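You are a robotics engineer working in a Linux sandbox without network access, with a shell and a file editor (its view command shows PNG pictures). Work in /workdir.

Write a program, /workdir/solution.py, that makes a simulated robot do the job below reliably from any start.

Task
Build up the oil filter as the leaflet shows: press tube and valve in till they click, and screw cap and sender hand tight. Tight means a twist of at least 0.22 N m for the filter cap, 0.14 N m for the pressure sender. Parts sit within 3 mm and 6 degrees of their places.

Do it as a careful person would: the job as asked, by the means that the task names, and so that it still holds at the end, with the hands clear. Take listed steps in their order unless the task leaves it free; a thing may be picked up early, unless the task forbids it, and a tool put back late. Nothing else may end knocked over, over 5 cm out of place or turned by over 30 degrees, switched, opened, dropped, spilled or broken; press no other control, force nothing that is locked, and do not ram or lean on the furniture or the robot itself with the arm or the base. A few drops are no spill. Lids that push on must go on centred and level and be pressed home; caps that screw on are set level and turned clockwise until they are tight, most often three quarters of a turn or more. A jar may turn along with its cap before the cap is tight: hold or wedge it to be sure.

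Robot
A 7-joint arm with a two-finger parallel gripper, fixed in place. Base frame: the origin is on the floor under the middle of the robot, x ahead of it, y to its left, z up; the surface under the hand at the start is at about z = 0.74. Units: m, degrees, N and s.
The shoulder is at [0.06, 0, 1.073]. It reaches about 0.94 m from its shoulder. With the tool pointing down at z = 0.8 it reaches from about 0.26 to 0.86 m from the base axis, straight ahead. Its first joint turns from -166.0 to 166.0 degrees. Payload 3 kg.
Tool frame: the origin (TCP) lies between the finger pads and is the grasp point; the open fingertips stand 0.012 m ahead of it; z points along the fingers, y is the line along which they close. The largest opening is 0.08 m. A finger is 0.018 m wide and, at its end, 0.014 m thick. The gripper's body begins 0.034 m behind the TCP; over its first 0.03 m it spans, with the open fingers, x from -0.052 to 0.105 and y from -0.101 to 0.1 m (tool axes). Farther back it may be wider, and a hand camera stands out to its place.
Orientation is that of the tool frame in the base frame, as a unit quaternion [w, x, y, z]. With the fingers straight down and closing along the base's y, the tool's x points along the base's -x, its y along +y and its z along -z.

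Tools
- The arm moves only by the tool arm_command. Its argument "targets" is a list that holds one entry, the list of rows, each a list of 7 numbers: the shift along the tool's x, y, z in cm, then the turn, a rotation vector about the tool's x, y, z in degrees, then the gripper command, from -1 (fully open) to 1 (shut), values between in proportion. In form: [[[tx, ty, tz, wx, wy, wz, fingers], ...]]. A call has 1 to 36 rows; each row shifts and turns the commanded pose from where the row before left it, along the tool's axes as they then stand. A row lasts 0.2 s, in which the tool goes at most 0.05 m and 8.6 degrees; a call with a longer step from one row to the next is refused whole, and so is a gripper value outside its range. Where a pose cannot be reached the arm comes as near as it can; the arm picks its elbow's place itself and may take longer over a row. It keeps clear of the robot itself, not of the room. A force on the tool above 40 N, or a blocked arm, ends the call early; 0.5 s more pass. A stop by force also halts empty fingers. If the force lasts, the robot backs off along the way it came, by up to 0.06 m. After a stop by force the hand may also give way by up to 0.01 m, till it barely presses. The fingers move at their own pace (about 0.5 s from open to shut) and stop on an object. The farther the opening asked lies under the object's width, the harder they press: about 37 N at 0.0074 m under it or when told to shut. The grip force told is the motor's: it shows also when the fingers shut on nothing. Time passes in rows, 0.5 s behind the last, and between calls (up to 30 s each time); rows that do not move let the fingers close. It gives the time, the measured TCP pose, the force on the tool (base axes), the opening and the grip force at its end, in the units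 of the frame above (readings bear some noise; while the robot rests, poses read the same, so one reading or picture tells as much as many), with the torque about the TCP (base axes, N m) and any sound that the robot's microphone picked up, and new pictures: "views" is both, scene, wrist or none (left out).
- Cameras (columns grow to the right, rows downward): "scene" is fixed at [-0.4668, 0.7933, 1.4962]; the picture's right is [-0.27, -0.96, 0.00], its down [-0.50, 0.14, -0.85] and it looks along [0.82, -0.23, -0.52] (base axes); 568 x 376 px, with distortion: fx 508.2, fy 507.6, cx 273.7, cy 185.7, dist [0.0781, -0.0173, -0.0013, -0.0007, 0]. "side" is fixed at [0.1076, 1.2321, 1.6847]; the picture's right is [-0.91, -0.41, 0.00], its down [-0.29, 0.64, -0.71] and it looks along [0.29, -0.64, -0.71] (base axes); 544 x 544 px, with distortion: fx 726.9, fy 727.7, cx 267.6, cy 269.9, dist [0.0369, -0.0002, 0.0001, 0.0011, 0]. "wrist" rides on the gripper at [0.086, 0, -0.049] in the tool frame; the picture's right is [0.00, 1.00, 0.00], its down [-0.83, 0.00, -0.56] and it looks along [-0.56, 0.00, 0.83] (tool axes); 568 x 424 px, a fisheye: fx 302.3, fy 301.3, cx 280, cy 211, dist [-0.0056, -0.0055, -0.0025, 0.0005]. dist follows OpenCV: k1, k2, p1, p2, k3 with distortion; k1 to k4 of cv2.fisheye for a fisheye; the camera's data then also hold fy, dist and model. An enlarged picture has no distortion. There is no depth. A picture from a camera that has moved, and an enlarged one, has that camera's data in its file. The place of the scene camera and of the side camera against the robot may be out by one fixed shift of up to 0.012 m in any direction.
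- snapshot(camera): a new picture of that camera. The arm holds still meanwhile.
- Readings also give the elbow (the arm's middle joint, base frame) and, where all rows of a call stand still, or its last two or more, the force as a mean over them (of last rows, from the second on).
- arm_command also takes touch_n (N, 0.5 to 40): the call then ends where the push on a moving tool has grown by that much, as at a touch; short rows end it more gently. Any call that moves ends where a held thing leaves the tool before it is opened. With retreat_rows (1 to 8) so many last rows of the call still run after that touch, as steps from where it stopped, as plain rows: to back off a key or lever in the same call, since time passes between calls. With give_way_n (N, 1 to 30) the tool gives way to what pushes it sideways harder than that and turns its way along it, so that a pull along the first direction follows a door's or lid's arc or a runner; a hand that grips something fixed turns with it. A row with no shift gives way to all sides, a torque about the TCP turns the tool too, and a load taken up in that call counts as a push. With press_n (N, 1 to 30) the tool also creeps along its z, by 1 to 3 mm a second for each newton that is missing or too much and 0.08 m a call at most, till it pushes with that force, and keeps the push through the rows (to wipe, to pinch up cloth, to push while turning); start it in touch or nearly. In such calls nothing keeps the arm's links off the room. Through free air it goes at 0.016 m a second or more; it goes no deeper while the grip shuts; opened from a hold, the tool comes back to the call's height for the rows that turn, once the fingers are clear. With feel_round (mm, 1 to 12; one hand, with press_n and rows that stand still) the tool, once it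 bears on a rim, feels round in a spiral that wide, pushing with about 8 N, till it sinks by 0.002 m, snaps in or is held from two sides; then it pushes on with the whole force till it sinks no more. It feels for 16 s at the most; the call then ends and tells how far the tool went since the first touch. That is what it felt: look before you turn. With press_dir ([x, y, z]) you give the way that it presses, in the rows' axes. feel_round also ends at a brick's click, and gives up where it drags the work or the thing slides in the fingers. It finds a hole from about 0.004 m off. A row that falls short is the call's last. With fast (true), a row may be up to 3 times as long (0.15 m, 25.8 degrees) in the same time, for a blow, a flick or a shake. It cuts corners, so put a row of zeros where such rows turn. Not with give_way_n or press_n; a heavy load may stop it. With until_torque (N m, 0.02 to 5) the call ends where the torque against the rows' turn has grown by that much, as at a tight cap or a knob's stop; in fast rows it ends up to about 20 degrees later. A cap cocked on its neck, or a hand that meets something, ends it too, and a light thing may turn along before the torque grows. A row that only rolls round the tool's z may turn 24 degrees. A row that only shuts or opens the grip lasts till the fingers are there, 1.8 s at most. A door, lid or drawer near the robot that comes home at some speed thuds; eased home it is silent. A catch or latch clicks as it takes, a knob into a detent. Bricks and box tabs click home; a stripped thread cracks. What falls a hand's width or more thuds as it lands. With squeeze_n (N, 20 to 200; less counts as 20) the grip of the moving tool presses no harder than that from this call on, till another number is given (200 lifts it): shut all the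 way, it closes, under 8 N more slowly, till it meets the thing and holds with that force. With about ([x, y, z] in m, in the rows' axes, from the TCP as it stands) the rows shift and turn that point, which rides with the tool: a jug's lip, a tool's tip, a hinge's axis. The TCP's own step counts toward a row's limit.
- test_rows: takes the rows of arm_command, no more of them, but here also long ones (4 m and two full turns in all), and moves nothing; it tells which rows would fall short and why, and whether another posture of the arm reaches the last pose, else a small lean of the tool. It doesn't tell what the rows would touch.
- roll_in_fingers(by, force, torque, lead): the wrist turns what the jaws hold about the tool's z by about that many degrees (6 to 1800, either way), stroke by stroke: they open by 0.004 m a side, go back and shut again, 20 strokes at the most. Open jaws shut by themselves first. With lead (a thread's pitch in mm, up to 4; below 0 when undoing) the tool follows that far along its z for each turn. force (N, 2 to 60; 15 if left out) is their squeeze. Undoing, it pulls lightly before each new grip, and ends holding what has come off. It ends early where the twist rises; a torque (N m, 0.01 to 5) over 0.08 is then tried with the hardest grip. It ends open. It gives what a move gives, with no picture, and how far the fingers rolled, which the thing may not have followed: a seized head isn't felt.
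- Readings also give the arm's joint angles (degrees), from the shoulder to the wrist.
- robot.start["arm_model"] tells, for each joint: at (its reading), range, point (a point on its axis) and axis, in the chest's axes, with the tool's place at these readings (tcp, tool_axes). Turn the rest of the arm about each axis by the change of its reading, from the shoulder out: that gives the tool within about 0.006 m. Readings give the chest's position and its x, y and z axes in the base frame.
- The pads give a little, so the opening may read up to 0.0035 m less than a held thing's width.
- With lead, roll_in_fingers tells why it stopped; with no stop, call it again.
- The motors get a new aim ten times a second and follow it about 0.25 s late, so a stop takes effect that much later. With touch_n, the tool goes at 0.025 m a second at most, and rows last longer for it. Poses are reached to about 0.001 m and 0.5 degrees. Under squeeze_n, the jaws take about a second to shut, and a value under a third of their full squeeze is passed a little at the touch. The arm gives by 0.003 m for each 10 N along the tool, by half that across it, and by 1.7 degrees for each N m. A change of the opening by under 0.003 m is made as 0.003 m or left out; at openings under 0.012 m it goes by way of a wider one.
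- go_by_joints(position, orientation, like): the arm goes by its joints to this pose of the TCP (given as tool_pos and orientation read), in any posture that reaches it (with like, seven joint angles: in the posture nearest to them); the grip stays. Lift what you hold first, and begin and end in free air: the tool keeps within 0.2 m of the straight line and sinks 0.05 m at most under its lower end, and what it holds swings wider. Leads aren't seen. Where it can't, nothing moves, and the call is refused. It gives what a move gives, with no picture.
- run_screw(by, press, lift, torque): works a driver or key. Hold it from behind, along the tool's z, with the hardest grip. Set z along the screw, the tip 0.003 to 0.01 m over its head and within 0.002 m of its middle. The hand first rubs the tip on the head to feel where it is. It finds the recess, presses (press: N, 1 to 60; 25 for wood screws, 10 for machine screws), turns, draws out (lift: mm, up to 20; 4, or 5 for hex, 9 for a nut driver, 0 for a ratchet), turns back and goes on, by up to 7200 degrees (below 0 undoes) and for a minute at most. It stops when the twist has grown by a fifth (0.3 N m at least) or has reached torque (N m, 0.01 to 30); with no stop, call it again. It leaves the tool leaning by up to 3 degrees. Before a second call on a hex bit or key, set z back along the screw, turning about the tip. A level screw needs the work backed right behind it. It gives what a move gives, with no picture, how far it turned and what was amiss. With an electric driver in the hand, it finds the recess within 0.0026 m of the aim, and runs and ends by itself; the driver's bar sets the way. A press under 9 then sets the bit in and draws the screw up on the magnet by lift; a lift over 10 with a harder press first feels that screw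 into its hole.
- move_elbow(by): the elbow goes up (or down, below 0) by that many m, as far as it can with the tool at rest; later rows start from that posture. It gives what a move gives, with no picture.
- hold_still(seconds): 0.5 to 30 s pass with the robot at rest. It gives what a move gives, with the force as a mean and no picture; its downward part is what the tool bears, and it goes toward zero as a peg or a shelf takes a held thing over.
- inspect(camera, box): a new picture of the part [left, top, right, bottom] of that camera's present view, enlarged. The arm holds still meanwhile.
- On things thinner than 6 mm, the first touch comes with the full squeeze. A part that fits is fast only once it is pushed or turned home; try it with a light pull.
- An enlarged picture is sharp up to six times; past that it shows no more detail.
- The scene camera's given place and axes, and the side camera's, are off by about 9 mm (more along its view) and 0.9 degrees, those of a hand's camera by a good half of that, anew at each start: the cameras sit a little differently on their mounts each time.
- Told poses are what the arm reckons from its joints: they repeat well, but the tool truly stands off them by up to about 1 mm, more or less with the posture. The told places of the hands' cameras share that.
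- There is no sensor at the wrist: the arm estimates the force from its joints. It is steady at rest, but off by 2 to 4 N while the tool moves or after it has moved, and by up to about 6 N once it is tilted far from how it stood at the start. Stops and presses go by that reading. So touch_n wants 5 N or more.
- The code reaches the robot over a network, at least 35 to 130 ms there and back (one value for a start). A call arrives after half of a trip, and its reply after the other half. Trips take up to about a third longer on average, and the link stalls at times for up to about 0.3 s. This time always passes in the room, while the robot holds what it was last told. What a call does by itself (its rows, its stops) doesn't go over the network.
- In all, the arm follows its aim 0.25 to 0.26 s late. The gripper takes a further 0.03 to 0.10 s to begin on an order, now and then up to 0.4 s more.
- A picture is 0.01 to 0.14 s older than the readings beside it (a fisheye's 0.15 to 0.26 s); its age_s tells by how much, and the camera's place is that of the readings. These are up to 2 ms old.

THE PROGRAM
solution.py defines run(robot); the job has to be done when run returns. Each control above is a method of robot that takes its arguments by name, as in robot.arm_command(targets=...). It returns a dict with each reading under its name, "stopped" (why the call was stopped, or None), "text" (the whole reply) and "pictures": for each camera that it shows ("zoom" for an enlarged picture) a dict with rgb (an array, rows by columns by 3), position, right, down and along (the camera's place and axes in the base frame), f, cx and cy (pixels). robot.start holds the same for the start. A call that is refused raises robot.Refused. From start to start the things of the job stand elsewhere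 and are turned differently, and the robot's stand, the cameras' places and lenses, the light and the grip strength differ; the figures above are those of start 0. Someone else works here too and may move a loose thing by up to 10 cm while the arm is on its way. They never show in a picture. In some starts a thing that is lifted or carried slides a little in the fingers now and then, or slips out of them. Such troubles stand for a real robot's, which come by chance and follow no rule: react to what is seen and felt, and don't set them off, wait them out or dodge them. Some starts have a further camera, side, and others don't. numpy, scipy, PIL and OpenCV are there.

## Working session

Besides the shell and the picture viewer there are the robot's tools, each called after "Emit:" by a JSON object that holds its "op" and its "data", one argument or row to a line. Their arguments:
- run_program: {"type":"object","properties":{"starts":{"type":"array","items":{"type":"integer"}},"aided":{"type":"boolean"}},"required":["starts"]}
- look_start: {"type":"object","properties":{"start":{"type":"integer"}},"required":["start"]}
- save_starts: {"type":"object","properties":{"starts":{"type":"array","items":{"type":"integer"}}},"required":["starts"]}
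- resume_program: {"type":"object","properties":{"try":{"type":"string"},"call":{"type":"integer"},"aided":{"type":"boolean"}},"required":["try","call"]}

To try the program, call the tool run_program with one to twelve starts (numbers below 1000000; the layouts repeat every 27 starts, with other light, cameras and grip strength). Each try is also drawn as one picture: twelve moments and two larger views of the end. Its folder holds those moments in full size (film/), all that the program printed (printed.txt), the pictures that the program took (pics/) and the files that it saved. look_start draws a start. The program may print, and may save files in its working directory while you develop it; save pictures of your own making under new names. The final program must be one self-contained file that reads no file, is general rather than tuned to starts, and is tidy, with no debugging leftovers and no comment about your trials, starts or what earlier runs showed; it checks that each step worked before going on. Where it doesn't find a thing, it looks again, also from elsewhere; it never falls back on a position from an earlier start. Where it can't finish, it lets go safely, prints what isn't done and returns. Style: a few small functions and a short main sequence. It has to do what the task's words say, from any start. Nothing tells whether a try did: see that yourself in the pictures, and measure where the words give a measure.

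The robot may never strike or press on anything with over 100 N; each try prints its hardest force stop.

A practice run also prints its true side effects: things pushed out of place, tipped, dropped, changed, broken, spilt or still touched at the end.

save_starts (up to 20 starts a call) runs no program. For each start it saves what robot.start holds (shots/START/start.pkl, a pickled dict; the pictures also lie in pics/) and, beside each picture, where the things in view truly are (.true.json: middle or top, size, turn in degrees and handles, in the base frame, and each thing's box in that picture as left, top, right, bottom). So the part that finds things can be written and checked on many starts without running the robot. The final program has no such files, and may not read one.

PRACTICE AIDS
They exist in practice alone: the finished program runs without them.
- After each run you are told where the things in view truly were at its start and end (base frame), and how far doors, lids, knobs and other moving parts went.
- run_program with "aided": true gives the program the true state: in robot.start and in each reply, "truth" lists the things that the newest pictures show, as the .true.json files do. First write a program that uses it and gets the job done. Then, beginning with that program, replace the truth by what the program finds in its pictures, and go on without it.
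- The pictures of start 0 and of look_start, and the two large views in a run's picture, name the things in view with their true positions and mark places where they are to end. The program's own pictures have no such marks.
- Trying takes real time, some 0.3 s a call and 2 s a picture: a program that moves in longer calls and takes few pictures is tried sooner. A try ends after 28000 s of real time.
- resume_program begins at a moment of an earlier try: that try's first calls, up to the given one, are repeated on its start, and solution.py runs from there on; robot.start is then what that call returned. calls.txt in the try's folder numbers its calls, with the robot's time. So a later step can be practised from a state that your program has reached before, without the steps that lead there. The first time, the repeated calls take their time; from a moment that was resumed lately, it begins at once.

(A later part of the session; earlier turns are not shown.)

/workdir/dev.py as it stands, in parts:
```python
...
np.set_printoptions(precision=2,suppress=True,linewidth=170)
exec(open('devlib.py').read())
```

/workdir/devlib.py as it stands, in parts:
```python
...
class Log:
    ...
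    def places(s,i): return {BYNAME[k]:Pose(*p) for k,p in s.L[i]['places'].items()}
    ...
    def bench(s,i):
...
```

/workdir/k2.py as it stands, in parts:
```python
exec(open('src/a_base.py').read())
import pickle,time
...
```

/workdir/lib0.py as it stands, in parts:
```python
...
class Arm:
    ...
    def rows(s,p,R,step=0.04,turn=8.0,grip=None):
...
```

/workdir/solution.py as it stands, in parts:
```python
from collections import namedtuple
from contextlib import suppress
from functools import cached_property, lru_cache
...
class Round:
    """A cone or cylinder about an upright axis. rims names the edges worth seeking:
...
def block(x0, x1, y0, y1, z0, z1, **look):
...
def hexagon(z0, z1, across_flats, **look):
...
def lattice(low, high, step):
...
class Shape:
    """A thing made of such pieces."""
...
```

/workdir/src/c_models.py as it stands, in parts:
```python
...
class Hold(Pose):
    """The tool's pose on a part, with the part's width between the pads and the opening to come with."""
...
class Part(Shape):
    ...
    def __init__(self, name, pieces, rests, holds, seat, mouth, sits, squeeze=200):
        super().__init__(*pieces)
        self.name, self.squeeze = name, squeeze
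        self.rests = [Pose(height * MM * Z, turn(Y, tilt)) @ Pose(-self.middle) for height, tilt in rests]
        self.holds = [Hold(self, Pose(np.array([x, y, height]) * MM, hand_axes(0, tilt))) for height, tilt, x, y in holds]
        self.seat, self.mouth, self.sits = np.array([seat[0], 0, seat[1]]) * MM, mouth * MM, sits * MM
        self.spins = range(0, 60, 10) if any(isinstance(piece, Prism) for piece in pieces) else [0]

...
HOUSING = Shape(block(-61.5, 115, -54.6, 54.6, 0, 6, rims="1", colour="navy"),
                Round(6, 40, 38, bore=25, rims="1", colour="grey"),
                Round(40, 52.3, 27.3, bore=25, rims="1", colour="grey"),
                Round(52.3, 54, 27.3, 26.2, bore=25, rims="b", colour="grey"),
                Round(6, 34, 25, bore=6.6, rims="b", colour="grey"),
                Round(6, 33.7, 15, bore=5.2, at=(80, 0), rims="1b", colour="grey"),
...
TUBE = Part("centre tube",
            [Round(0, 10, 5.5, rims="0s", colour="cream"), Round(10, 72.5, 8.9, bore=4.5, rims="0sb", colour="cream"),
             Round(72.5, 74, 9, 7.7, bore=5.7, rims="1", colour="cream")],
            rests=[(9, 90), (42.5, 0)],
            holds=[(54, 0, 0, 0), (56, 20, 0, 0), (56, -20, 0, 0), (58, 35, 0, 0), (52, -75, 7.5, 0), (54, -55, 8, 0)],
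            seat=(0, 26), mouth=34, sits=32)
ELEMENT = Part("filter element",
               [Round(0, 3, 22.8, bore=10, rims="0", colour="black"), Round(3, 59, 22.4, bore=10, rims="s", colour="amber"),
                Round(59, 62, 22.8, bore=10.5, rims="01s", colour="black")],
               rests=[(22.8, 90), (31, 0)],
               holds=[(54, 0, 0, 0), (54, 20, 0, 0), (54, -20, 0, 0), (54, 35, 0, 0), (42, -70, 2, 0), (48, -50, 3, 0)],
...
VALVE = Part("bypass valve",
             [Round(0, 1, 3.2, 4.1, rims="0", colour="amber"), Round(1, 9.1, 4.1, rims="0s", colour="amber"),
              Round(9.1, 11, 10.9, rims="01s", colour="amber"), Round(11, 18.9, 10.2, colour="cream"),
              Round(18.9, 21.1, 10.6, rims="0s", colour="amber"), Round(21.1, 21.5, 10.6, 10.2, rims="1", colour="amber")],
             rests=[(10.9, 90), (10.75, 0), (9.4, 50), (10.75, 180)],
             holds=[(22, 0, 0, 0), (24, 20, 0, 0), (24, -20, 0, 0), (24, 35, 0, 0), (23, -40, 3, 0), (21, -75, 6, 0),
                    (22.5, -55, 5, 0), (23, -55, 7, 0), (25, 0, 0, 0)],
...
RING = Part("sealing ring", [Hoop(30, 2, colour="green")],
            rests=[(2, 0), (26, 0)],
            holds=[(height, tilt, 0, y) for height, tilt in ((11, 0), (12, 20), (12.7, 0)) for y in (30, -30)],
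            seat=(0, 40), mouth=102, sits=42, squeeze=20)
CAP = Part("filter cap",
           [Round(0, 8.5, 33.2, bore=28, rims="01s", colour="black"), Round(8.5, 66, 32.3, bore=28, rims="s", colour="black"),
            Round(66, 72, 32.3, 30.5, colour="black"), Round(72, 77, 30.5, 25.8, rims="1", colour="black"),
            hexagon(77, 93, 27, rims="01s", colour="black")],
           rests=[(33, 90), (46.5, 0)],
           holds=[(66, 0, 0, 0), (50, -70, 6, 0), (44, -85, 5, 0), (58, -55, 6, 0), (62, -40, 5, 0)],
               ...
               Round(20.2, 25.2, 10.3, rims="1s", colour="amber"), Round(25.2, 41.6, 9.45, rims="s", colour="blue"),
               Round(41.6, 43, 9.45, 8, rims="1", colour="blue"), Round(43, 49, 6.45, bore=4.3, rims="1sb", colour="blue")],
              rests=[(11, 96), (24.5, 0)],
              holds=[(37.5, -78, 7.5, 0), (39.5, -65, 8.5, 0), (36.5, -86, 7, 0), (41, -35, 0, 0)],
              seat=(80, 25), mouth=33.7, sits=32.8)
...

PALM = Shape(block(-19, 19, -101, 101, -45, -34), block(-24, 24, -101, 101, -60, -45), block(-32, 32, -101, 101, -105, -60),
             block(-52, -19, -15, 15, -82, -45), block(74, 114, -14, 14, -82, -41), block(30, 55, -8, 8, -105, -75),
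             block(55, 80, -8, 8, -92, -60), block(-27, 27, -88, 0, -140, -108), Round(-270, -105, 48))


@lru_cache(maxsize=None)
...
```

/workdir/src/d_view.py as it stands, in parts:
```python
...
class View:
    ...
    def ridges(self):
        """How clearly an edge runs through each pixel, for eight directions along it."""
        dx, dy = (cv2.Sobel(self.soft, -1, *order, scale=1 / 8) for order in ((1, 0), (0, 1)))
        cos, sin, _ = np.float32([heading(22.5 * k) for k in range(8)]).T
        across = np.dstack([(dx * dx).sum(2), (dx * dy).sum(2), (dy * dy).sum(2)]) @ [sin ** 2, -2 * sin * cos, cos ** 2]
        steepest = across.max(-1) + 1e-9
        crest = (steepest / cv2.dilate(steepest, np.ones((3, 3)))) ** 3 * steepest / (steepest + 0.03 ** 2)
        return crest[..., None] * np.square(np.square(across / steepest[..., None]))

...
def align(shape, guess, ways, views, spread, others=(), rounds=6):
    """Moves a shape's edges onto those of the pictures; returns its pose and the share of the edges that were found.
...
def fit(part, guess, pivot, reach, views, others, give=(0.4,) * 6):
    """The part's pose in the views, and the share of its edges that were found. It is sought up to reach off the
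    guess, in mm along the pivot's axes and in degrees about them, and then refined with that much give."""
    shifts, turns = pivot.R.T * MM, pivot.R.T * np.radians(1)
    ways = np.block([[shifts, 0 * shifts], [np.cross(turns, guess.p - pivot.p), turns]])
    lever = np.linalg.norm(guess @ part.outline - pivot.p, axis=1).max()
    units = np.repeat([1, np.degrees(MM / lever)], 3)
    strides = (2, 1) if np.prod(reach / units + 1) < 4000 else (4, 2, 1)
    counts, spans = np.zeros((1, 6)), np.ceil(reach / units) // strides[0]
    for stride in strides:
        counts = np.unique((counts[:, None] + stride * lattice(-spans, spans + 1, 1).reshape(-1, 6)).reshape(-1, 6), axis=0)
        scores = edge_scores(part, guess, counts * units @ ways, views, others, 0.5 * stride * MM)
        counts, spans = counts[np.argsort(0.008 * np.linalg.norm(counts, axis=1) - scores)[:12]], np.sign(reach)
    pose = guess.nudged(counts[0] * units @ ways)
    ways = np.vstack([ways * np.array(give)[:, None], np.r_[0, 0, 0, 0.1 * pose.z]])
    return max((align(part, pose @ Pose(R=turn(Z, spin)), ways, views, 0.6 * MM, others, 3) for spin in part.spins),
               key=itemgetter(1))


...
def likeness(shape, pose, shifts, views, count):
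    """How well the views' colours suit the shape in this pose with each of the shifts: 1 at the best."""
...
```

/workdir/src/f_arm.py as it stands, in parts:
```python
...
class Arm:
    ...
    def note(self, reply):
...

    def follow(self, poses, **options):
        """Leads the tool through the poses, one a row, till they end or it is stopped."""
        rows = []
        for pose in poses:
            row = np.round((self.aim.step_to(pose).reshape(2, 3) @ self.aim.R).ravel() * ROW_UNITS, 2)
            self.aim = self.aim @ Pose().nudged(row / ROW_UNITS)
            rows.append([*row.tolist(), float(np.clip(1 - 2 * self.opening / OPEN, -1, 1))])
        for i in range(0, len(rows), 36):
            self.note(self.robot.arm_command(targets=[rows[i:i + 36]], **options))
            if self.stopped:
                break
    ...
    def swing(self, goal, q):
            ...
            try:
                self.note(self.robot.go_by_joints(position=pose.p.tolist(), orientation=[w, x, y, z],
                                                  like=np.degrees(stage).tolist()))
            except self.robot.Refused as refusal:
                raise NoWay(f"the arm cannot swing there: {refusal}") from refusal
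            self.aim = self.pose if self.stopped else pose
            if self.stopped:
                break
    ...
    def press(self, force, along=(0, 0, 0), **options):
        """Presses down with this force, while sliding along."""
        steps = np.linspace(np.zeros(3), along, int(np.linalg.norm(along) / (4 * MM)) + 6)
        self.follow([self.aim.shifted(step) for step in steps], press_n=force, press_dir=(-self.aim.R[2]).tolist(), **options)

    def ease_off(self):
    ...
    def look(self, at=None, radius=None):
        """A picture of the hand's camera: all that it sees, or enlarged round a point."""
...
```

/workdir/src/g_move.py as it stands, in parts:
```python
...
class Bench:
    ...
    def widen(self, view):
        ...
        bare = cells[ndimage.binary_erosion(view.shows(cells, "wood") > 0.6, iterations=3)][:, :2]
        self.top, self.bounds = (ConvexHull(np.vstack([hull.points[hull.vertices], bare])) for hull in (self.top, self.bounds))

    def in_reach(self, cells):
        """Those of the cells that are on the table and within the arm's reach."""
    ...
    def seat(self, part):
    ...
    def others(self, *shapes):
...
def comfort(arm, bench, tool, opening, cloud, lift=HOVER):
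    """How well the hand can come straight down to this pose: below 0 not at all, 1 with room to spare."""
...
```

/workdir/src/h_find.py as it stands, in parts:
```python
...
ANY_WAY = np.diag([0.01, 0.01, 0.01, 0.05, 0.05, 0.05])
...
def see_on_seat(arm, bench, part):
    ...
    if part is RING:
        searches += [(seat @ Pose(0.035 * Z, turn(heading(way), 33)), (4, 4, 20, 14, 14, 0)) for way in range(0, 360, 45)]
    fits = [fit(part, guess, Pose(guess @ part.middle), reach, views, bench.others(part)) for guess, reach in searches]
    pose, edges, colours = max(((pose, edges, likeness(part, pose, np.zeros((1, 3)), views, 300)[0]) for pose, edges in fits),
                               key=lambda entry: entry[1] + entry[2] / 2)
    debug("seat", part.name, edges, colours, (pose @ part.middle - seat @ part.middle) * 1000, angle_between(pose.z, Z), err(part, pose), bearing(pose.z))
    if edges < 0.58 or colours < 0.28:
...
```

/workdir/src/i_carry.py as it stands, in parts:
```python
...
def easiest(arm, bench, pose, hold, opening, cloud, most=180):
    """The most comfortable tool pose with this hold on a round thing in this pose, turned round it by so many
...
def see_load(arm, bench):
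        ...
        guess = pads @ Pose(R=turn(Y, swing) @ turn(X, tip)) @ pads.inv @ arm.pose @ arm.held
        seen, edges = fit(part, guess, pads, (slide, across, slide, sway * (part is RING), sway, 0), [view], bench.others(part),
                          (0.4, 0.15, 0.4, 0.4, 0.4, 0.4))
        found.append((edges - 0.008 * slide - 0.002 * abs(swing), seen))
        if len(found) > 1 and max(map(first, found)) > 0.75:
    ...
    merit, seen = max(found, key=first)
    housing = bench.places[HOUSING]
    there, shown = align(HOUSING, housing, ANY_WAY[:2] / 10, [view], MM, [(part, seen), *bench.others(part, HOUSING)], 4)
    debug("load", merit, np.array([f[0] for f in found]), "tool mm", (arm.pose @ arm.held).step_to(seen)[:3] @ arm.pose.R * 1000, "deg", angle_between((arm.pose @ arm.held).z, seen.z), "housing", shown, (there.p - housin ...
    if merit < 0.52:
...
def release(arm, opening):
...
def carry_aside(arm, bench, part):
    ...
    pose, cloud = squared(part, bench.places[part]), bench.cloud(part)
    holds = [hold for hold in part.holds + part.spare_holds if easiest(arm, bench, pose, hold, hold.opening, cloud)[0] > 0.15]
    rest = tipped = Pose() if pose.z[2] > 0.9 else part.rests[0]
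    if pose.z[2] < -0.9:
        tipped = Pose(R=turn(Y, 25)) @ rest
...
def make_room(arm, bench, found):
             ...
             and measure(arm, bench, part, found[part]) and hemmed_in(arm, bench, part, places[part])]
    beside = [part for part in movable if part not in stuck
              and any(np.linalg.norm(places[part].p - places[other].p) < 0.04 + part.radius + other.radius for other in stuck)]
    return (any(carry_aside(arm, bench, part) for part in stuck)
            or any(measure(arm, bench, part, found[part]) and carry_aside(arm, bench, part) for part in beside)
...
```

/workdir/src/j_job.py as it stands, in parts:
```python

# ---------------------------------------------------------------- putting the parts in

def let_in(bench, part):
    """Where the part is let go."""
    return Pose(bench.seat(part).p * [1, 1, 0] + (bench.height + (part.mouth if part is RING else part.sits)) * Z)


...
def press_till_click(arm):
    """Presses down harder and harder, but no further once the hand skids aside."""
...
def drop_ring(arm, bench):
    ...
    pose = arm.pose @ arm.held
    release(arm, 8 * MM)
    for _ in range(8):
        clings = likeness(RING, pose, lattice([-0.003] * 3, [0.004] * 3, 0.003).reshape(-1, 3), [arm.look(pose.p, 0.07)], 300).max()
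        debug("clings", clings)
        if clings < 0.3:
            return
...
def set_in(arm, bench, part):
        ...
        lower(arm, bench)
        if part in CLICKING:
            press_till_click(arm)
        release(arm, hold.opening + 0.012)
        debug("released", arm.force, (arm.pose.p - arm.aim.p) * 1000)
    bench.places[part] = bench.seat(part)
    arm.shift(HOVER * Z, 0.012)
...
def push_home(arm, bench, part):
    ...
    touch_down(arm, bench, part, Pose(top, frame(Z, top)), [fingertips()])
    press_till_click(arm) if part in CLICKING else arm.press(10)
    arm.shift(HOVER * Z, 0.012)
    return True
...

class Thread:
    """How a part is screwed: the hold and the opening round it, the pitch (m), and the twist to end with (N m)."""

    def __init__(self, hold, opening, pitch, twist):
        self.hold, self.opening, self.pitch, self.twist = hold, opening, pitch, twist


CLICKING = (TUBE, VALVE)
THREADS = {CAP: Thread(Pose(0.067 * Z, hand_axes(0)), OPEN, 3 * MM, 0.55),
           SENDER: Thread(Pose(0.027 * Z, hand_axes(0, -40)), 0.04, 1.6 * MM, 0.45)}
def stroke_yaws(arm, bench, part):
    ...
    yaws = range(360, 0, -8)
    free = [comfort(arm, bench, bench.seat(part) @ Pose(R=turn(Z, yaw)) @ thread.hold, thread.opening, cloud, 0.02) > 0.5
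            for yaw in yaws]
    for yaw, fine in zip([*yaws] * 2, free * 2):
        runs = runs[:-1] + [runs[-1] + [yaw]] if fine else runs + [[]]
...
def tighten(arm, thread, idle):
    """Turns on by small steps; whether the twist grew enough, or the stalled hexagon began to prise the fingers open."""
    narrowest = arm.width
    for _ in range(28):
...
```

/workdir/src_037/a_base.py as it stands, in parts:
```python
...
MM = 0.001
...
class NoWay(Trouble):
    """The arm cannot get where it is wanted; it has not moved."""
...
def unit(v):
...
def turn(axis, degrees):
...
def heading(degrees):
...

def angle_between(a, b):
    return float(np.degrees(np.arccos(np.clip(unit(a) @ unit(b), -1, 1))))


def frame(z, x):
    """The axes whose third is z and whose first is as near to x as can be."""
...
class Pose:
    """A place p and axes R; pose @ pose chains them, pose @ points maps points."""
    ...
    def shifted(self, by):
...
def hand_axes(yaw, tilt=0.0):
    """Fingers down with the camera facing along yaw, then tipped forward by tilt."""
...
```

```bash
cd /workdir && cp -r src src_046 && python - <<'E'
def sub(path, pairs):
    s=open(path).read()
    for a,b in pairs:
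        assert s.count(a)==1,(path,a,s.count(a))
        s=s.replace(a,b)
    open(path,'w').write(s)
sub('src/a_base.py',[
('from collections import namedtuple\n','''"""Builds up the oil filter in the leaflet's order: tube, element, valve, ring, cap, sender.

The things are modelled as simple shapes, which are sought by colour in the pictures of the hand's camera and then
fitted to their edges. Each part is taken, measured in the fingers, set in, made fast and looked at on its seat.
"""
from collections import namedtuple
'''),
('''def angle_between(a, b):
    return float(np.degrees(np.arccos(np.clip(unit(a) @ unit(b), -1, 1))))


''',''),
])
ab='''def angle_between(a, b):
    return float(np.degrees(np.arccos(np.clip(unit(a) @ unit(b), -1, 1))))
'''
open('dbg.py','a').write('\n'+ab); open('devlib.py','a').write('\n'+ab)
sub('src/c_models.py',[
('''        self.holds = [Hold(self, Pose(np.array([x, y, height]) * MM, hand_axes(0, tilt))) for height, tilt, x, y in holds]
''','''        self.holds = [Hold(self, Pose(np.array([x, y, z]) * MM, hand_axes(0, tilt))) for z, tilt, x, y in holds]
'''),
('''               [Round(0, 3, 22.8, bore=10, rims="0", colour="black"), Round(3, 59, 22.4, bore=10, rims="s", colour="amber"),
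''','''               [Round(0, 3, 22.8, bore=10, rims="0", colour="black"),
                Round(3, 59, 22.4, bore=10, rims="s", colour="amber"),
'''),
('''              Round(18.9, 21.1, 10.6, rims="0s", colour="amber"), Round(21.1, 21.5, 10.6, 10.2, rims="1", colour="amber")],
''','''              Round(18.9, 21.1, 10.6, rims="0s", colour="amber"),
              Round(21.1, 21.5, 10.6, 10.2, rims="1", colour="amber")],
'''),
('''           [Round(0, 8.5, 33.2, bore=28, rims="01s", colour="black"), Round(8.5, 66, 32.3, bore=28, rims="s", colour="black"),
            Round(66, 72, 32.3, 30.5, colour="black"), Round(72, 77, 30.5, 25.8, rims="1", colour="black"),
            hexagon(77, 93, 27, rims="01s", colour="black")],
''','''           [Round(0, 8.5, 33.2, bore=28, rims="01s", colour="black"),
            Round(8.5, 66, 32.3, bore=28, rims="s", colour="black"), Round(66, 72, 32.3, 30.5, colour="black"),
            Round(72, 77, 30.5, 25.8, rims="1", colour="black"), hexagon(77, 93, 27, rims="01s", colour="black")],
'''),
('''               Round(41.6, 43, 9.45, 8, rims="1", colour="blue"), Round(43, 49, 6.45, bore=4.3, rims="1sb", colour="blue")],
''','''               Round(41.6, 43, 9.45, 8, rims="1", colour="blue"),
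               Round(43, 49, 6.45, bore=4.3, rims="1sb", colour="blue")],
'''),
('''PALM = Shape(block(-19, 19, -101, 101, -45, -34), block(-24, 24, -101, 101, -60, -45), block(-32, 32, -101, 101, -105, -60),
             block(-52, -19, -15, 15, -82, -45), block(74, 114, -14, 14, -82, -41), block(30, 55, -8, 8, -105, -75),
             block(55, 80, -8, 8, -92, -60), block(-27, 27, -88, 0, -140, -108), Round(-270, -105, 48))
''','''PALM = Shape(block(-19, 19, -101, 101, -45, -34), block(-24, 24, -101, 101, -60, -45),
             block(-32, 32, -101, 101, -105, -60), block(-52, -19, -15, 15, -82, -45),
             block(74, 114, -14, 14, -82, -41), block(30, 55, -8, 8, -105, -75), block(55, 80, -8, 8, -92, -60),
             block(-27, 27, -88, 0, -140, -108), Round(-270, -105, 48))
'''),
])
sub('src/d_view.py',[
('''        across = np.dstack([(dx * dx).sum(2), (dx * dy).sum(2), (dy * dy).sum(2)]) @ [sin ** 2, -2 * sin * cos, cos ** 2]
''','''        tensor = np.dstack([(dx * dx).sum(2), (dx * dy).sum(2), (dy * dy).sum(2)])
        across = tensor @ [sin ** 2, -2 * sin * cos, cos ** 2]
'''),
('''        counts = np.unique((counts[:, None] + stride * lattice(-spans, spans + 1, 1).reshape(-1, 6)).reshape(-1, 6), axis=0)
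''','''        around = stride * lattice(-spans, spans + 1, 1).reshape(-1, 6)
        counts = np.unique((counts[:, None] + around).reshape(-1, 6), axis=0)
'''),
])
sub('src/f_arm.py',[
('''    def follow(self, poses, **options):
''','''    def order(self, control, **arguments):
        try:
            self.note(control(**arguments))
        except self.robot.Refused as refusal:
            self.aim = self.pose
            raise NoWay(f"a move was refused: {refusal}") from refusal

    def follow(self, poses, **options):
'''),
('''            self.note(self.robot.arm_command(targets=[rows[i:i + 36]], **options))
''','''            self.order(self.robot.arm_command, targets=[rows[i:i + 36]], **options)
'''),
('''            try:
                self.note(self.robot.go_by_joints(position=pose.p.tolist(), orientation=[w, x, y, z],
                                                  like=np.degrees(stage).tolist()))
            except self.robot.Refused as refusal:
                raise NoWay(f"the arm cannot swing there: {refusal}") from refusal
''','''            self.order(self.robot.go_by_joints, position=pose.p.tolist(), orientation=[w, x, y, z],
                       like=np.degrees(stage).tolist())
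'''),
('''        self.follow([self.aim.shifted(step) for step in steps], press_n=force, press_dir=(-self.aim.R[2]).tolist(), **options)
''','''        down = (-self.aim.R[2]).tolist()
        self.follow([self.aim.shifted(step) for step in steps], press_n=force, press_dir=down, **options)
'''),
])
sub('src/g_move.py',[
('''        self.top, self.bounds = (ConvexHull(np.vstack([hull.points[hull.vertices], bare])) for hull in (self.top, self.bounds))
''','''        self.top, self.bounds = (ConvexHull(np.vstack([hull.points[hull.vertices], bare]))
                                 for hull in (self.top, self.bounds))
'''),
])
sub('src/h_find.py',[
('''        searches += [(seat @ Pose(0.035 * Z, turn(heading(way), 33)), (4, 4, 20, 14, 14, 0)) for way in range(0, 360, 45)]
    fits = [fit(part, guess, Pose(guess @ part.middle), reach, views, bench.others(part)) for guess, reach in searches]
    pose, edges, colours = max(((pose, edges, likeness(part, pose, np.zeros((1, 3)), views, 300)[0]) for pose, edges in fits),
                               key=lambda entry: entry[1] + entry[2] / 2)
''','''        askew = [seat @ Pose(0.035 * Z, turn(heading(way), 33)) for way in range(0, 360, 45)]
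        searches += [(guess, (4, 4, 20, 14, 14, 0)) for guess in askew]
    fits = [fit(part, guess, Pose(guess @ part.middle), reach, views, bench.others(part)) for guess, reach in searches]
    rated = [(pose, edges, likeness(part, pose, np.zeros((1, 3)), views, 300)[0]) for pose, edges in fits]
    pose, edges, colours = max(rated, key=lambda entry: entry[1] + entry[2] / 2)
'''),
])
sub('src/i_carry.py',[
('''        seen, edges = fit(part, guess, pads, (slide, across, slide, sway * (part is RING), sway, 0), [view], bench.others(part),
                          (0.4, 0.15, 0.4, 0.4, 0.4, 0.4))
''','''        reach = (slide, across, slide, sway * (part is RING), sway, 0)
        seen, edges = fit(part, guess, pads, reach, [view], bench.others(part), (0.4, 0.15, 0.4, 0.4, 0.4, 0.4))
'''),
('''    housing = bench.places[HOUSING]
    there, shown = align(HOUSING, housing, ANY_WAY[:2] / 10, [view], MM, [(part, seen), *bench.others(part, HOUSING)], 4)
''','''    housing, in_front = bench.places[HOUSING], [(part, seen), *bench.others(part, HOUSING)]
    there, shown = align(HOUSING, housing, ANY_WAY[:2] / 10, [view], MM, in_front, 4)
'''),
('''    holds = [hold for hold in part.holds + part.spare_holds if easiest(arm, bench, pose, hold, hold.opening, cloud)[0] > 0.15]
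''','''    holds = [hold for hold in part.holds + part.spare_holds
             if easiest(arm, bench, pose, hold, hold.opening, cloud)[0] > 0.15]
'''),
('''    beside = [part for part in movable if part not in stuck
              and any(np.linalg.norm(places[part].p - places[other].p) < 0.04 + part.radius + other.radius for other in stuck)]
''','''    beside = [part for part in movable if part not in stuck and any(
        np.linalg.norm(places[part].p - places[other].p) < 0.04 + part.radius + other.radius for other in stuck)]
'''),
])
sub('src/j_job.py',[
('''    release(arm, 8 * MM)
    for _ in range(8):
        clings = likeness(RING, pose, lattice([-0.003] * 3, [0.004] * 3, 0.003).reshape(-1, 3), [arm.look(pose.p, 0.07)], 300).max()
''','''    release(arm, 8 * MM)
    around = lattice([-3, -3, -3], [4, 4, 4], 3).reshape(-1, 3) * MM
    for _ in range(8):
        clings = likeness(RING, pose, around, [arm.look(pose.p, 0.07)], 300).max()
'''),
('''    press_till_click(arm) if part in CLICKING else arm.press(10)
''','''    if part in CLICKING:
        press_till_click(arm)
    else:
        arm.press(10)
'''),
('''class Thread:
    """How a part is screwed: the hold and the opening round it, the pitch (m), and the twist to end with (N m)."""

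    def __init__(self, hold, opening, pitch, twist):
        self.hold, self.opening, self.pitch, self.twist = hold, opening, pitch, twist


CLICKING = (TUBE, VALVE)
THREADS''','''# How a part is screwed: the hold and the opening round it, the pitch (m), and the twist to end with (N m).
Thread = namedtuple("Thread", "hold opening pitch twist")
THREADS'''),
('''# ---------------------------------------------------------------- putting the parts in

''','''# ---------------------------------------------------------------- putting the parts in

CLICKING = (TUBE, VALVE)


'''),
('''    free = [comfort(arm, bench, bench.seat(part) @ Pose(R=turn(Z, yaw)) @ thread.hold, thread.opening, cloud, 0.02) > 0.5
            for yaw in yaws]
''','''    tools = [bench.seat(part) @ Pose(R=turn(Z, yaw)) @ thread.hold for yaw in yaws]
    free = [comfort(arm, bench, tool, thread.opening, cloud, 0.02) > 0.5 for tool in tools]
'''),
('''    """Turns on by small steps; whether the twist grew enough, or the stalled hexagon began to prise the fingers open."""
''','''    """Turns on by small steps; whether the twist grew enough, or the stalled part began to prise the fingers open."""
'''),
])
E
python final.py && python -c "import solution" && grep -n "debug\|err(\|time\b" solution.py
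```

```text
unused var edges eye
undefined set()
1589 lines
```

Emit:
{"op": "run_program", "data": {
  "starts": [108,109,110,111,112,113,117,118,119,120,121,122]
}}

```text
start 108: the program ran to its end; ended at 848 s after 374 calls; force stops 0; side effects: none; picture: runs/047_start108/film.png
truly, at the start (base frame, m): filter element middle [0.585, 0.54, 0.771], turned 90.0 degrees; sealing ring middle [0.565, 0.363, 0.766], turned -43.0 degrees; centre tube middle [0.615, 0.452, 0.783], turned -43.0 degrees; bypass valve middle [0.365, 0.392, 0.751], turned -59.0 degrees; filter cap middle [0.366, 0.674, 0.773], turned -95.0 degrees; pressure sender middle [0.635, 0.239, 0.751], turned -2.0 degrees
truly, at the end (base frame, m): filter element middle [0.442, 0.492, 0.807], turned 95.0 degrees; sealing ring middle [0.442, 0.492, 0.782], turned 44.0 degrees; centre tube middle [0.442, 0.491, 0.803], turned -30.0 degrees; bypass valve middle [0.442, 0.491, 0.842], turned -56.0 degrees; filter cap middle [0.442, 0.491, 0.831], turned -23.0 degrees; pressure sender middle [0.499, 0.435, 0.79], turned -176.0 degrees; parts board middle [0.592, 0.392, 0.752], turned -43.0 degrees; leaflet middle [0.685, 0.706, 0.873], turned -45.0 degrees; slim relay middle [0.159, 0.716, 0.763], turned -45.0 degrees; cube relay middle [0.199, 0.756, 0.763], turned -45.0 degrees; fuse puller middle [0.238, 0.795, 0.765], turned -45.0 degrees
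the filter is built up

start 109: the program ran to its end; ended at 1035 s after 443 calls; force stops 0; side effects: none; picture: runs/047_start109/film.png
truly, at the start (base frame, m): filter element middle [0.357, 0.433, 0.771], turned 43.0 degrees; sealing ring middle [0.597, 0.272, 0.766], turned -67.0 degrees; centre tube middle [0.679, 0.333, 0.783], turned -67.0 degrees; bypass valve middle [0.518, 0.553, 0.751], turned -130.0 degrees; filter cap middle [0.597, 0.496, 0.773], turned -173.0 degrees; pressure sender middle [0.783, 0.242, 0.751], turned 40.0 degrees; parts board middle [0.634, 0.288, 0.752], turned -67.0 degrees
truly, at the end (base frame, m): filter element middle [0.477, 0.457, 0.807], turned 36.0 degrees; sealing ring middle [0.477, 0.456, 0.782], turned 160.0 degrees; centre tube middle [0.477, 0.456, 0.803], turned -51.0 degrees; bypass valve middle [0.477, 0.456, 0.842], turned -113.0 degrees; filter cap middle [0.477, 0.456, 0.831], turned -4.0 degrees; pressure sender middle [0.534, 0.4, 0.79], turned -109.0 degrees; parts board middle [0.634, 0.288, 0.752], turned -67.0 degrees; leaflet middle [0.712, 0.65, 0.873], turned -45.0 degrees; slim relay middle [0.194, 0.681, 0.763], turned -45.0 degrees; cube relay middle [0.234, 0.721, 0.763], turned -45.0 degrees; fuse puller middle [0.274, 0.76, 0.765], turned -45.0 degrees
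the filter is built up

start 110: the program ran to its end; ended at 914 s after 406 calls; force stops 0; side effects: none; picture: runs/047_start110/film.png
truly, at the start (base frame, m): filter element middle [0.42, 0.742, 0.771], turned 125.0 degrees; sealing ring middle [0.598, 0.41, 0.766], turned -46.0 degrees; centre tube middle [0.652, 0.496, 0.783], turned -46.0 degrees; bypass valve middle [0.351, 0.555, 0.751], turned 166.0 degrees; filter cap middle [0.589, 0.569, 0.773], turned 85.0 degrees; pressure sender middle [0.581, 0.319, 0.751], turned 62.0 degrees; slim relay middle [0.159, 0.787, 0.763], turned -45.0 degrees; cube relay middle [0.122, 0.824, 0.763], turned -45.0 degrees
truly, at the end (base frame, m): filter element middle [0.442, 0.562, 0.807], turned 113.0 degrees; sealing ring middle [0.442, 0.562, 0.782], turned 102.0 degrees; centre tube middle [0.442, 0.562, 0.803], turned -30.0 degrees; bypass valve middle [0.442, 0.562, 0.842], turned -149.0 degrees; filter cap middle [0.442, 0.562, 0.831], turned 137.0 degrees; pressure sender middle [0.499, 0.506, 0.79], turned -114.0 degrees; parts board middle [0.627, 0.438, 0.752], turned -46.0 degrees; leaflet middle [0.686, 0.758, 0.873], turned -46.0 degrees; slim relay middle [0.159, 0.787, 0.763], turned -45.0 degrees; cube relay middle [0.199, 0.827, 0.763], turned -45.0 degrees; fuse puller middle [0.238, 0.866, 0.765], turned -45.0 degrees
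filter element: the fingers did not close on it
the filter is built up

start 111: the program ran to its end; ended at 832 s after 371 calls; force stops 0; side effects: none; picture: runs/047_start111/film.png
truly, at the start (base frame, m): filter element middle [0.374, 0.585, 0.771], turned -68.0 degrees; sealing ring middle [0.668, 0.335, 0.766], turned -45.0 degrees; centre tube middle [0.721, 0.422, 0.783], turned -45.0 degrees; bypass valve middle [0.784, 0.304, 0.751], turned -174.0 degrees; filter cap middle [0.53, 0.615, 0.773], turned -127.0 degrees; pressure sender middle [0.46, 0.366, 0.751], turned -8.0 degrees
truly, at the end (base frame, m): filter element middle [0.513, 0.492, 0.807], turned -82.0 degrees; sealing ring middle [0.513, 0.492, 0.782], turned 28.0 degrees; centre tube middle [0.513, 0.491, 0.803], turned -33.0 degrees; bypass valve middle [0.513, 0.491, 0.842], turned -151.0 degrees; filter cap middle [0.513, 0.491, 0.831], turned 129.0 degrees; pressure sender middle [0.569, 0.435, 0.79], turned -123.0 degrees; parts board middle [0.695, 0.364, 0.752], turned -45.0 degrees; leaflet middle [0.662, 0.75, 0.873], turned -44.0 degrees; slim relay middle [0.23, 0.716, 0.763], turned -45.0 degrees; cube relay middle [0.269, 0.756, 0.763], turned -45.0 degrees; fuse puller middle [0.309, 0.795, 0.765], turned -45.0 degrees
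the filter is built up

start 112: the program ran to its end; ended at 914 s after 400 calls; force stops 0; side effects: none; picture: runs/047_start112/film.png
truly, at the start (base frame, m): filter element middle [0.762, 0.066, 0.771], turned 148.0 degrees; sealing ring middle [0.53, -0.281, 0.766], turned -83.0 degrees; centre tube middle [0.625, -0.245, 0.783], turned -83.0 degrees; bypass valve middle [0.697, 0.047, 0.751], turned 6.0 degrees; filter cap middle [0.683, 0.171, 0.773], turned -99.0 degrees; pressure sender middle [0.63, 0.084, 0.751], turned -99.0 degrees; slim relay middle [0.569, 0.344, 0.763], turned -90.0 degrees; cube relay middle [0.569, 0.396, 0.763], turned -90.0 degrees; cube relay middle [0.625, 0.344, 0.763], turned -90.0 degrees; slim relay middle [0.625, 0.396, 0.763], turned -90.0 degrees; relay carrier middle [0.625, 0.37, 0.748], turned -90.0 degrees; fuse puller middle [0.681, 0.344, 0.765], turned -90.0 degrees; cube relay middle [0.681, 0.396, 0.763], turned -90.0 degrees
truly, at the end (base frame, m): filter element middle [0.611, -0.015, 0.807], turned 142.0 degrees; sealing ring middle [0.61, -0.015, 0.782], turned 34.0 degrees; centre tube middle [0.61, -0.015, 0.803], turned -62.0 degrees; bypass valve middle [0.61, -0.015, 0.842], turned -69.0 degrees; filter cap middle [0.61, -0.015, 0.831], turned -27.0 degrees; pressure sender middle [0.61, -0.095, 0.79], turned -159.0 degrees; parts board middle [0.569, -0.276, 0.752], turned -83.0 degrees; leaflet middle [0.923, 0.02, 0.873], turned -92.0 degrees; slim relay middle [0.569, 0.344, 0.763], turned -90.0 degrees; cube relay middle [0.625, 0.344, 0.763], turned -90.0 degrees; fuse puller middle [0.681, 0.344, 0.765], turned -90.0 degrees
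the filter is built up

start 113: the program ran to its end; ended at 954 s after 443 calls; force stops 0; side effects: none; picture: runs/047_start113/film.png
truly, at the start (base frame, m): filter element middle [0.405, 0.444, 0.771], turned -66.0 degrees; sealing ring middle [0.629, 0.259, 0.766], turned -46.0 degrees; centre tube middle [0.684, 0.346, 0.783], turned -46.0 degrees; bypass valve middle [0.626, 0.548, 0.751], turned 170.0 degrees; filter cap middle [0.455, 0.579, 0.773], turned -171.0 degrees; pressure sender middle [0.584, 0.526, 0.751], turned -173.0 degrees; slim relay middle [0.265, 0.681, 0.763], turned -45.0 degrees; cube relay middle [0.228, 0.718, 0.763], turned -45.0 degrees
truly, at the end (base frame, m): filter element middle [0.548, 0.456, 0.807], turned -74.0 degrees; sealing ring middle [0.548, 0.456, 0.782], turned 61.0 degrees; centre tube middle [0.548, 0.456, 0.803], turned -34.0 degrees; bypass valve middle [0.548, 0.456, 0.842], turned -173.0 degrees; filter cap middle [0.548, 0.456, 0.831], turned -37.0 degrees; pressure sender middle [0.605, 0.4, 0.79], turned -151.0 degrees; parts board middle [0.658, 0.287, 0.752], turned -46.0 degrees; leaflet middle [0.792, 0.582, 0.873], turned -43.0 degrees; slim relay middle [0.265, 0.681, 0.763], turned -45.0 degrees; cube relay middle [0.305, 0.721, 0.763], turned -45.0 degrees; fuse puller middle [0.344, 0.76, 0.765], turned -45.0 degrees
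the filter is built up

start 117: the program ran to its end; ended at 1067 s after 486 calls; force stops 0; side effects: none; picture: runs/047_start117/film.png
truly, at the start (base frame, m): filter element middle [0.385, 0.614, 0.771], turned -112.0 degrees; sealing ring middle [0.601, 0.274, 0.766], turned -40.0 degrees; centre tube middle [0.646, 0.365, 0.783], turned -40.0 degrees; bypass valve middle [0.49, 0.588, 0.751], turned 74.0 degrees; filter cap middle [0.628, 0.493, 0.773], turned -53.0 degrees; pressure sender middle [0.438, 0.269, 0.751], turned 25.0 degrees; slim relay middle [0.159, 0.716, 0.763], turned -45.0 degrees; cube relay middle [0.122, 0.753, 0.763], turned -45.0 degrees
truly, at the end (base frame, m): filter element middle [0.441, 0.491, 0.807], turned -122.0 degrees; sealing ring middle [0.442, 0.491, 0.782], turned 94.0 degrees; centre tube middle [0.442, 0.491, 0.803], turned -22.0 degrees; bypass valve middle [0.442, 0.491, 0.842], turned 91.0 degrees; filter cap middle [0.442, 0.491, 0.831], turned 30.0 degrees; pressure sender middle [0.499, 0.435, 0.79], turned -100.0 degrees; parts board middle [0.627, 0.304, 0.752], turned -40.0 degrees; leaflet middle [0.699, 0.675, 0.873], turned -46.0 degrees; slim relay middle [0.159, 0.716, 0.763], turned -45.0 degrees; cube relay middle [0.199, 0.756, 0.763], turned -45.0 degrees; fuse puller middle [0.238, 0.795, 0.765], turned -45.0 degrees
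sealing ring: the arm was stopped on its way: the held thing left the tool; the commanded pose is now the measured one
filter cap: it slipped out of the fingers
the filter is built up

start 118: the program ran to its end; ended at 1313 s after 646 calls; force stops 0; side effects: none; picture: runs/047_start118/film.png
truly, at the start (base frame, m): filter element middle [0.353, 0.745, 0.771], turned 125.0 degrees; sealing ring middle [0.687, 0.33, 0.766], turned -13.0 degrees; centre tube middle [0.686, 0.432, 0.783], turned -13.0 degrees; bypass valve middle [0.485, 0.424, 0.751], turned -41.0 degrees; filter cap middle [0.458, 0.713, 0.773], turned 80.0 degrees; pressure sender middle [0.619, 0.47, 0.751], turned -59.0 degrees; parts board middle [0.696, 0.369, 0.752], turned -13.0 degrees
truly, at the end (base frame, m): filter element middle [0.513, 0.563, 0.807], turned 119.0 degrees; sealing ring middle [0.512, 0.562, 0.782], turned 43.0 degrees; centre tube middle [0.513, 0.562, 0.803], turned 2.0 degrees; bypass valve middle [0.513, 0.562, 0.842], turned -32.0 degrees; filter cap middle [0.513, 0.562, 0.831], turned -25.0 degrees; pressure sender middle [0.569, 0.506, 0.79], turned -138.0 degrees; parts board middle [0.696, 0.369, 0.752], turned -13.0 degrees; leaflet middle [0.756, 0.777, 0.873], turned -45.0 degrees; slim relay middle [0.23, 0.787, 0.763], turned -45.0 degrees; cube relay middle [0.269, 0.827, 0.763], turned -45.0 degrees; fuse puller middle [0.309, 0.866, 0.765], turned -45.0 degrees
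pressure sender: the fingers did not close on it
the filter is built up

start 119: the program ran to its end; ended at 1039 s after 472 calls; force stops 1, the hardest at 46 N; side effects: none; picture: runs/047_start119/film.png
truly, at the start (base frame, m): filter element middle [0.487, 0.343, 0.771], turned -24.0 degrees; sealing ring middle [0.667, 0.335, 0.766], turned -45.0 degrees; centre tube middle [0.72, 0.422, 0.783], turned -45.0 degrees; bypass valve middle [0.573, 0.331, 0.751], turned 4.0 degrees; filter cap middle [0.446, 0.615, 0.773], turned 43.0 degrees; pressure sender middle [0.794, 0.311, 0.751], turned -166.0 degrees
truly, at the end (base frame, m): filter element middle [0.513, 0.492, 0.807], turned -15.0 degrees; sealing ring middle [0.512, 0.492, 0.782], turned -52.0 degrees; centre tube middle [0.512, 0.492, 0.803], turned -35.0 degrees; bypass valve middle [0.512, 0.492, 0.842], turned 17.0 degrees; filter cap middle [0.512, 0.492, 0.831], turned -20.0 degrees; pressure sender middle [0.569, 0.435, 0.79], turned -120.0 degrees; parts board middle [0.696, 0.363, 0.752], turned -45.0 degrees; leaflet middle [0.704, 0.679, 0.873], turned -34.0 degrees; slim relay middle [0.23, 0.716, 0.763], turned -45.0 degrees; cube relay middle [0.269, 0.756, 0.763], turned -45.0 degrees; fuse puller middle [0.309, 0.796, 0.765], turned -45.0 degrees
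pressure sender: it slipped out of the fingers
the filter is built up

start 120: the program ran to its end; ended at 909 s after 410 calls; force stops 0; side effects: none; picture: runs/047_start120/film.png
truly, at the start (base frame, m): filter element middle [0.495, 0.756, 0.771], turned 130.0 degrees; sealing ring middle [0.526, 0.235, 0.766], turned -23.0 degrees; centre tube middle [0.542, 0.335, 0.783], turned -23.0 degrees; bypass valve middle [0.574, 0.502, 0.751], turned 169.0 degrees; filter cap middle [0.306, 0.645, 0.773], turned -2.0 degrees; pressure sender middle [0.379, 0.448, 0.752], turned -78.0 degrees; parts board middle [0.541, 0.272, 0.752], turned -23.0 degrees; slim relay middle [0.159, 0.716, 0.763], turned -45.0 degrees
truly, at the end (base frame, m): filter element middle [0.442, 0.492, 0.807], turned 141.0 degrees; sealing ring middle [0.442, 0.492, 0.782], turned 9.0 degrees; centre tube middle [0.442, 0.492, 0.803], turned -8.0 degrees; bypass valve middle [0.442, 0.492, 0.842], turned 176.0 degrees; filter cap middle [0.442, 0.492, 0.831], turned -7.0 degrees; pressure sender middle [0.498, 0.435, 0.79], turned 71.0 degrees; parts board middle [0.541, 0.272, 0.752], turned -23.0 degrees; leaflet middle [0.719, 0.572, 0.873], turned -51.0 degrees; slim relay middle [0.159, 0.716, 0.763], turned -45.0 degrees; cube relay middle [0.198, 0.756, 0.763], turned -45.0 degrees; fuse puller middle [0.238, 0.796, 0.765], turned -45.0 degrees
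the filter is built up

start 121: the program ran to its end; ended at 1115 s after 499 calls; force stops 0; side effects: none; picture: runs/047_start121/film.png
truly, at the start (base frame, m): filter element middle [0.718, 0.02, 0.771], turned -179.0 degrees; sealing ring middle [0.57, -0.288, 0.766], turned -64.0 degrees; centre tube middle [0.649, -0.223, 0.783], turned -64.0 degrees; bypass valve middle [0.733, -0.294, 0.751], turned -80.0 degrees; filter cap middle [0.673, 0.187, 0.773], turned -144.0 degrees; pressure sender middle [0.505, 0.1, 0.751], turned 86.0 degrees
truly, at the end (base frame, m): filter element middle [0.61, -0.015, 0.807], turned -172.0 degrees; sealing ring middle [0.611, -0.015, 0.782], turned -32.0 degrees; centre tube middle [0.61, -0.015, 0.803], turned -47.0 degrees; bypass valve middle [0.61, -0.015, 0.842], turned -59.0 degrees; filter cap middle [0.61, -0.015, 0.831], turned 12.0 degrees; pressure sender middle [0.61, -0.095, 0.79], turned -81.0 degrees; parts board middle [0.606, -0.27, 0.752], turned -64.0 degrees; leaflet middle [0.934, -0.035, 0.873], turned -90.0 degrees; slim relay middle [0.569, 0.344, 0.763], turned -90.0 degrees; cube relay middle [0.625, 0.344, 0.763], turned -90.0 degrees; fuse puller middle [0.681, 0.344, 0.765], turned -90.0 degrees
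filter cap: it slipped out of the fingers
pressure sender: the arm was stopped on its way: the held thing left the tool; the commanded pose is now the measured one
pressure sender: it slipped out of the fingers
the filter is built up

start 122: the program ran to its end; ended at 936 s after 430 calls; force stops 0; side effects: none; picture: runs/047_start122/film.png
truly, at the start (base frame, m): filter element middle [0.491, 0.661, 0.771], turned -105.0 degrees; sealing ring middle [0.542, 0.402, 0.766], turned -48.0 degrees; centre tube middle [0.599, 0.486, 0.783], turned -48.0 degrees; bypass valve middle [0.613, 0.581, 0.751], turned 102.0 degrees; filter cap middle [0.272, 0.755, 0.773], turned -134.0 degrees; pressure sender middle [0.647, 0.536, 0.751], turned -17.0 degrees
truly, at the end (base frame, m): filter element middle [0.406, 0.598, 0.807], turned -112.0 degrees; sealing ring middle [0.406, 0.598, 0.782], turned 151.0 degrees; centre tube middle [0.406, 0.598, 0.803], turned -31.0 degrees; bypass valve middle [0.406, 0.598, 0.842], turned 114.0 degrees; filter cap middle [0.406, 0.598, 0.831], turned -17.0 degrees; pressure sender middle [0.463, 0.541, 0.79], turned -120.0 degrees; parts board middle [0.572, 0.429, 0.752], turned -48.0 degrees; leaflet middle [0.649, 0.813, 0.873], turned -45.0 degrees; slim relay middle [0.123, 0.822, 0.763], turned -45.0 degrees; cube relay middle [0.163, 0.862, 0.763], turned -45.0 degrees
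sealing ring: it slipped out of the fingers
sealing ring: the fingers did not close on it
the filter is built up
```

View /workdir/runs/047_start119/film.png

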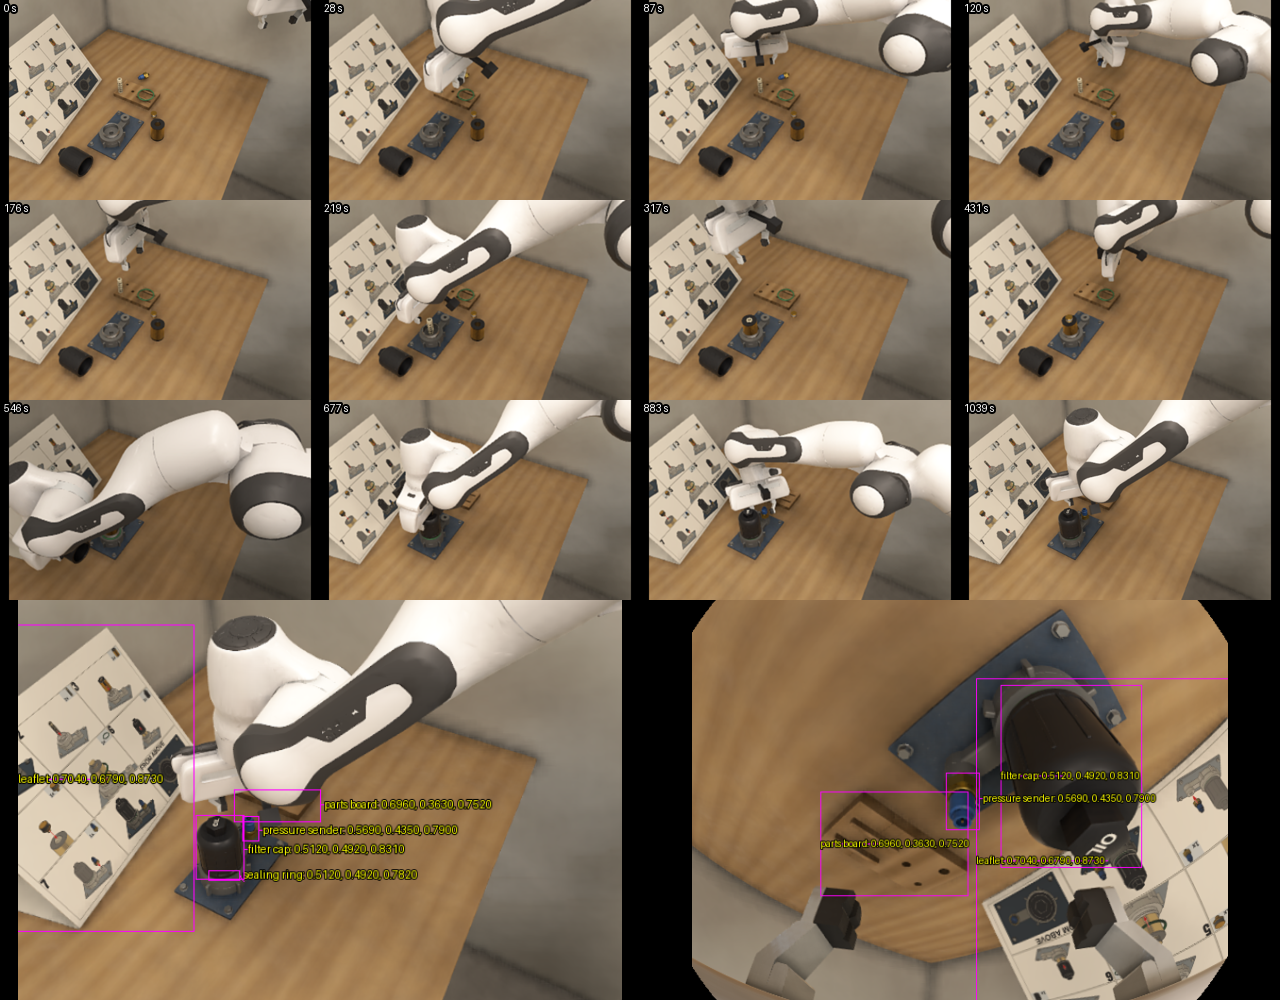

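```bash
cd /workdir; ls runs/047_start119 runs/047_start119/film; cat runs/047_start119/printed.txt; grep -v "arm_command$\|go_by_joints$\|inspect$\|snapshot$" runs/047_start119/calls.txt | head; ls runs/047_start119/pics | tail -6
```

```text
runs/047_start119:
calls.txt
film
film.png
pics
printed.txt
solution.py

runs/047_start119/film:
00_0s.png
01_28s.png
02_87s.png
03_120s.png
04_176s.png
05_219s.png
06_317s.png
07_431s.png
08_546s.png
09_677s.png
10_883s.png
11_1039s.png
pressure sender: it slipped out of the fingers
the filter is built up
443_zoom.json
443_zoom.png
516_zoom.json
516_zoom.png
518_zoom.json
518_zoom.png
```

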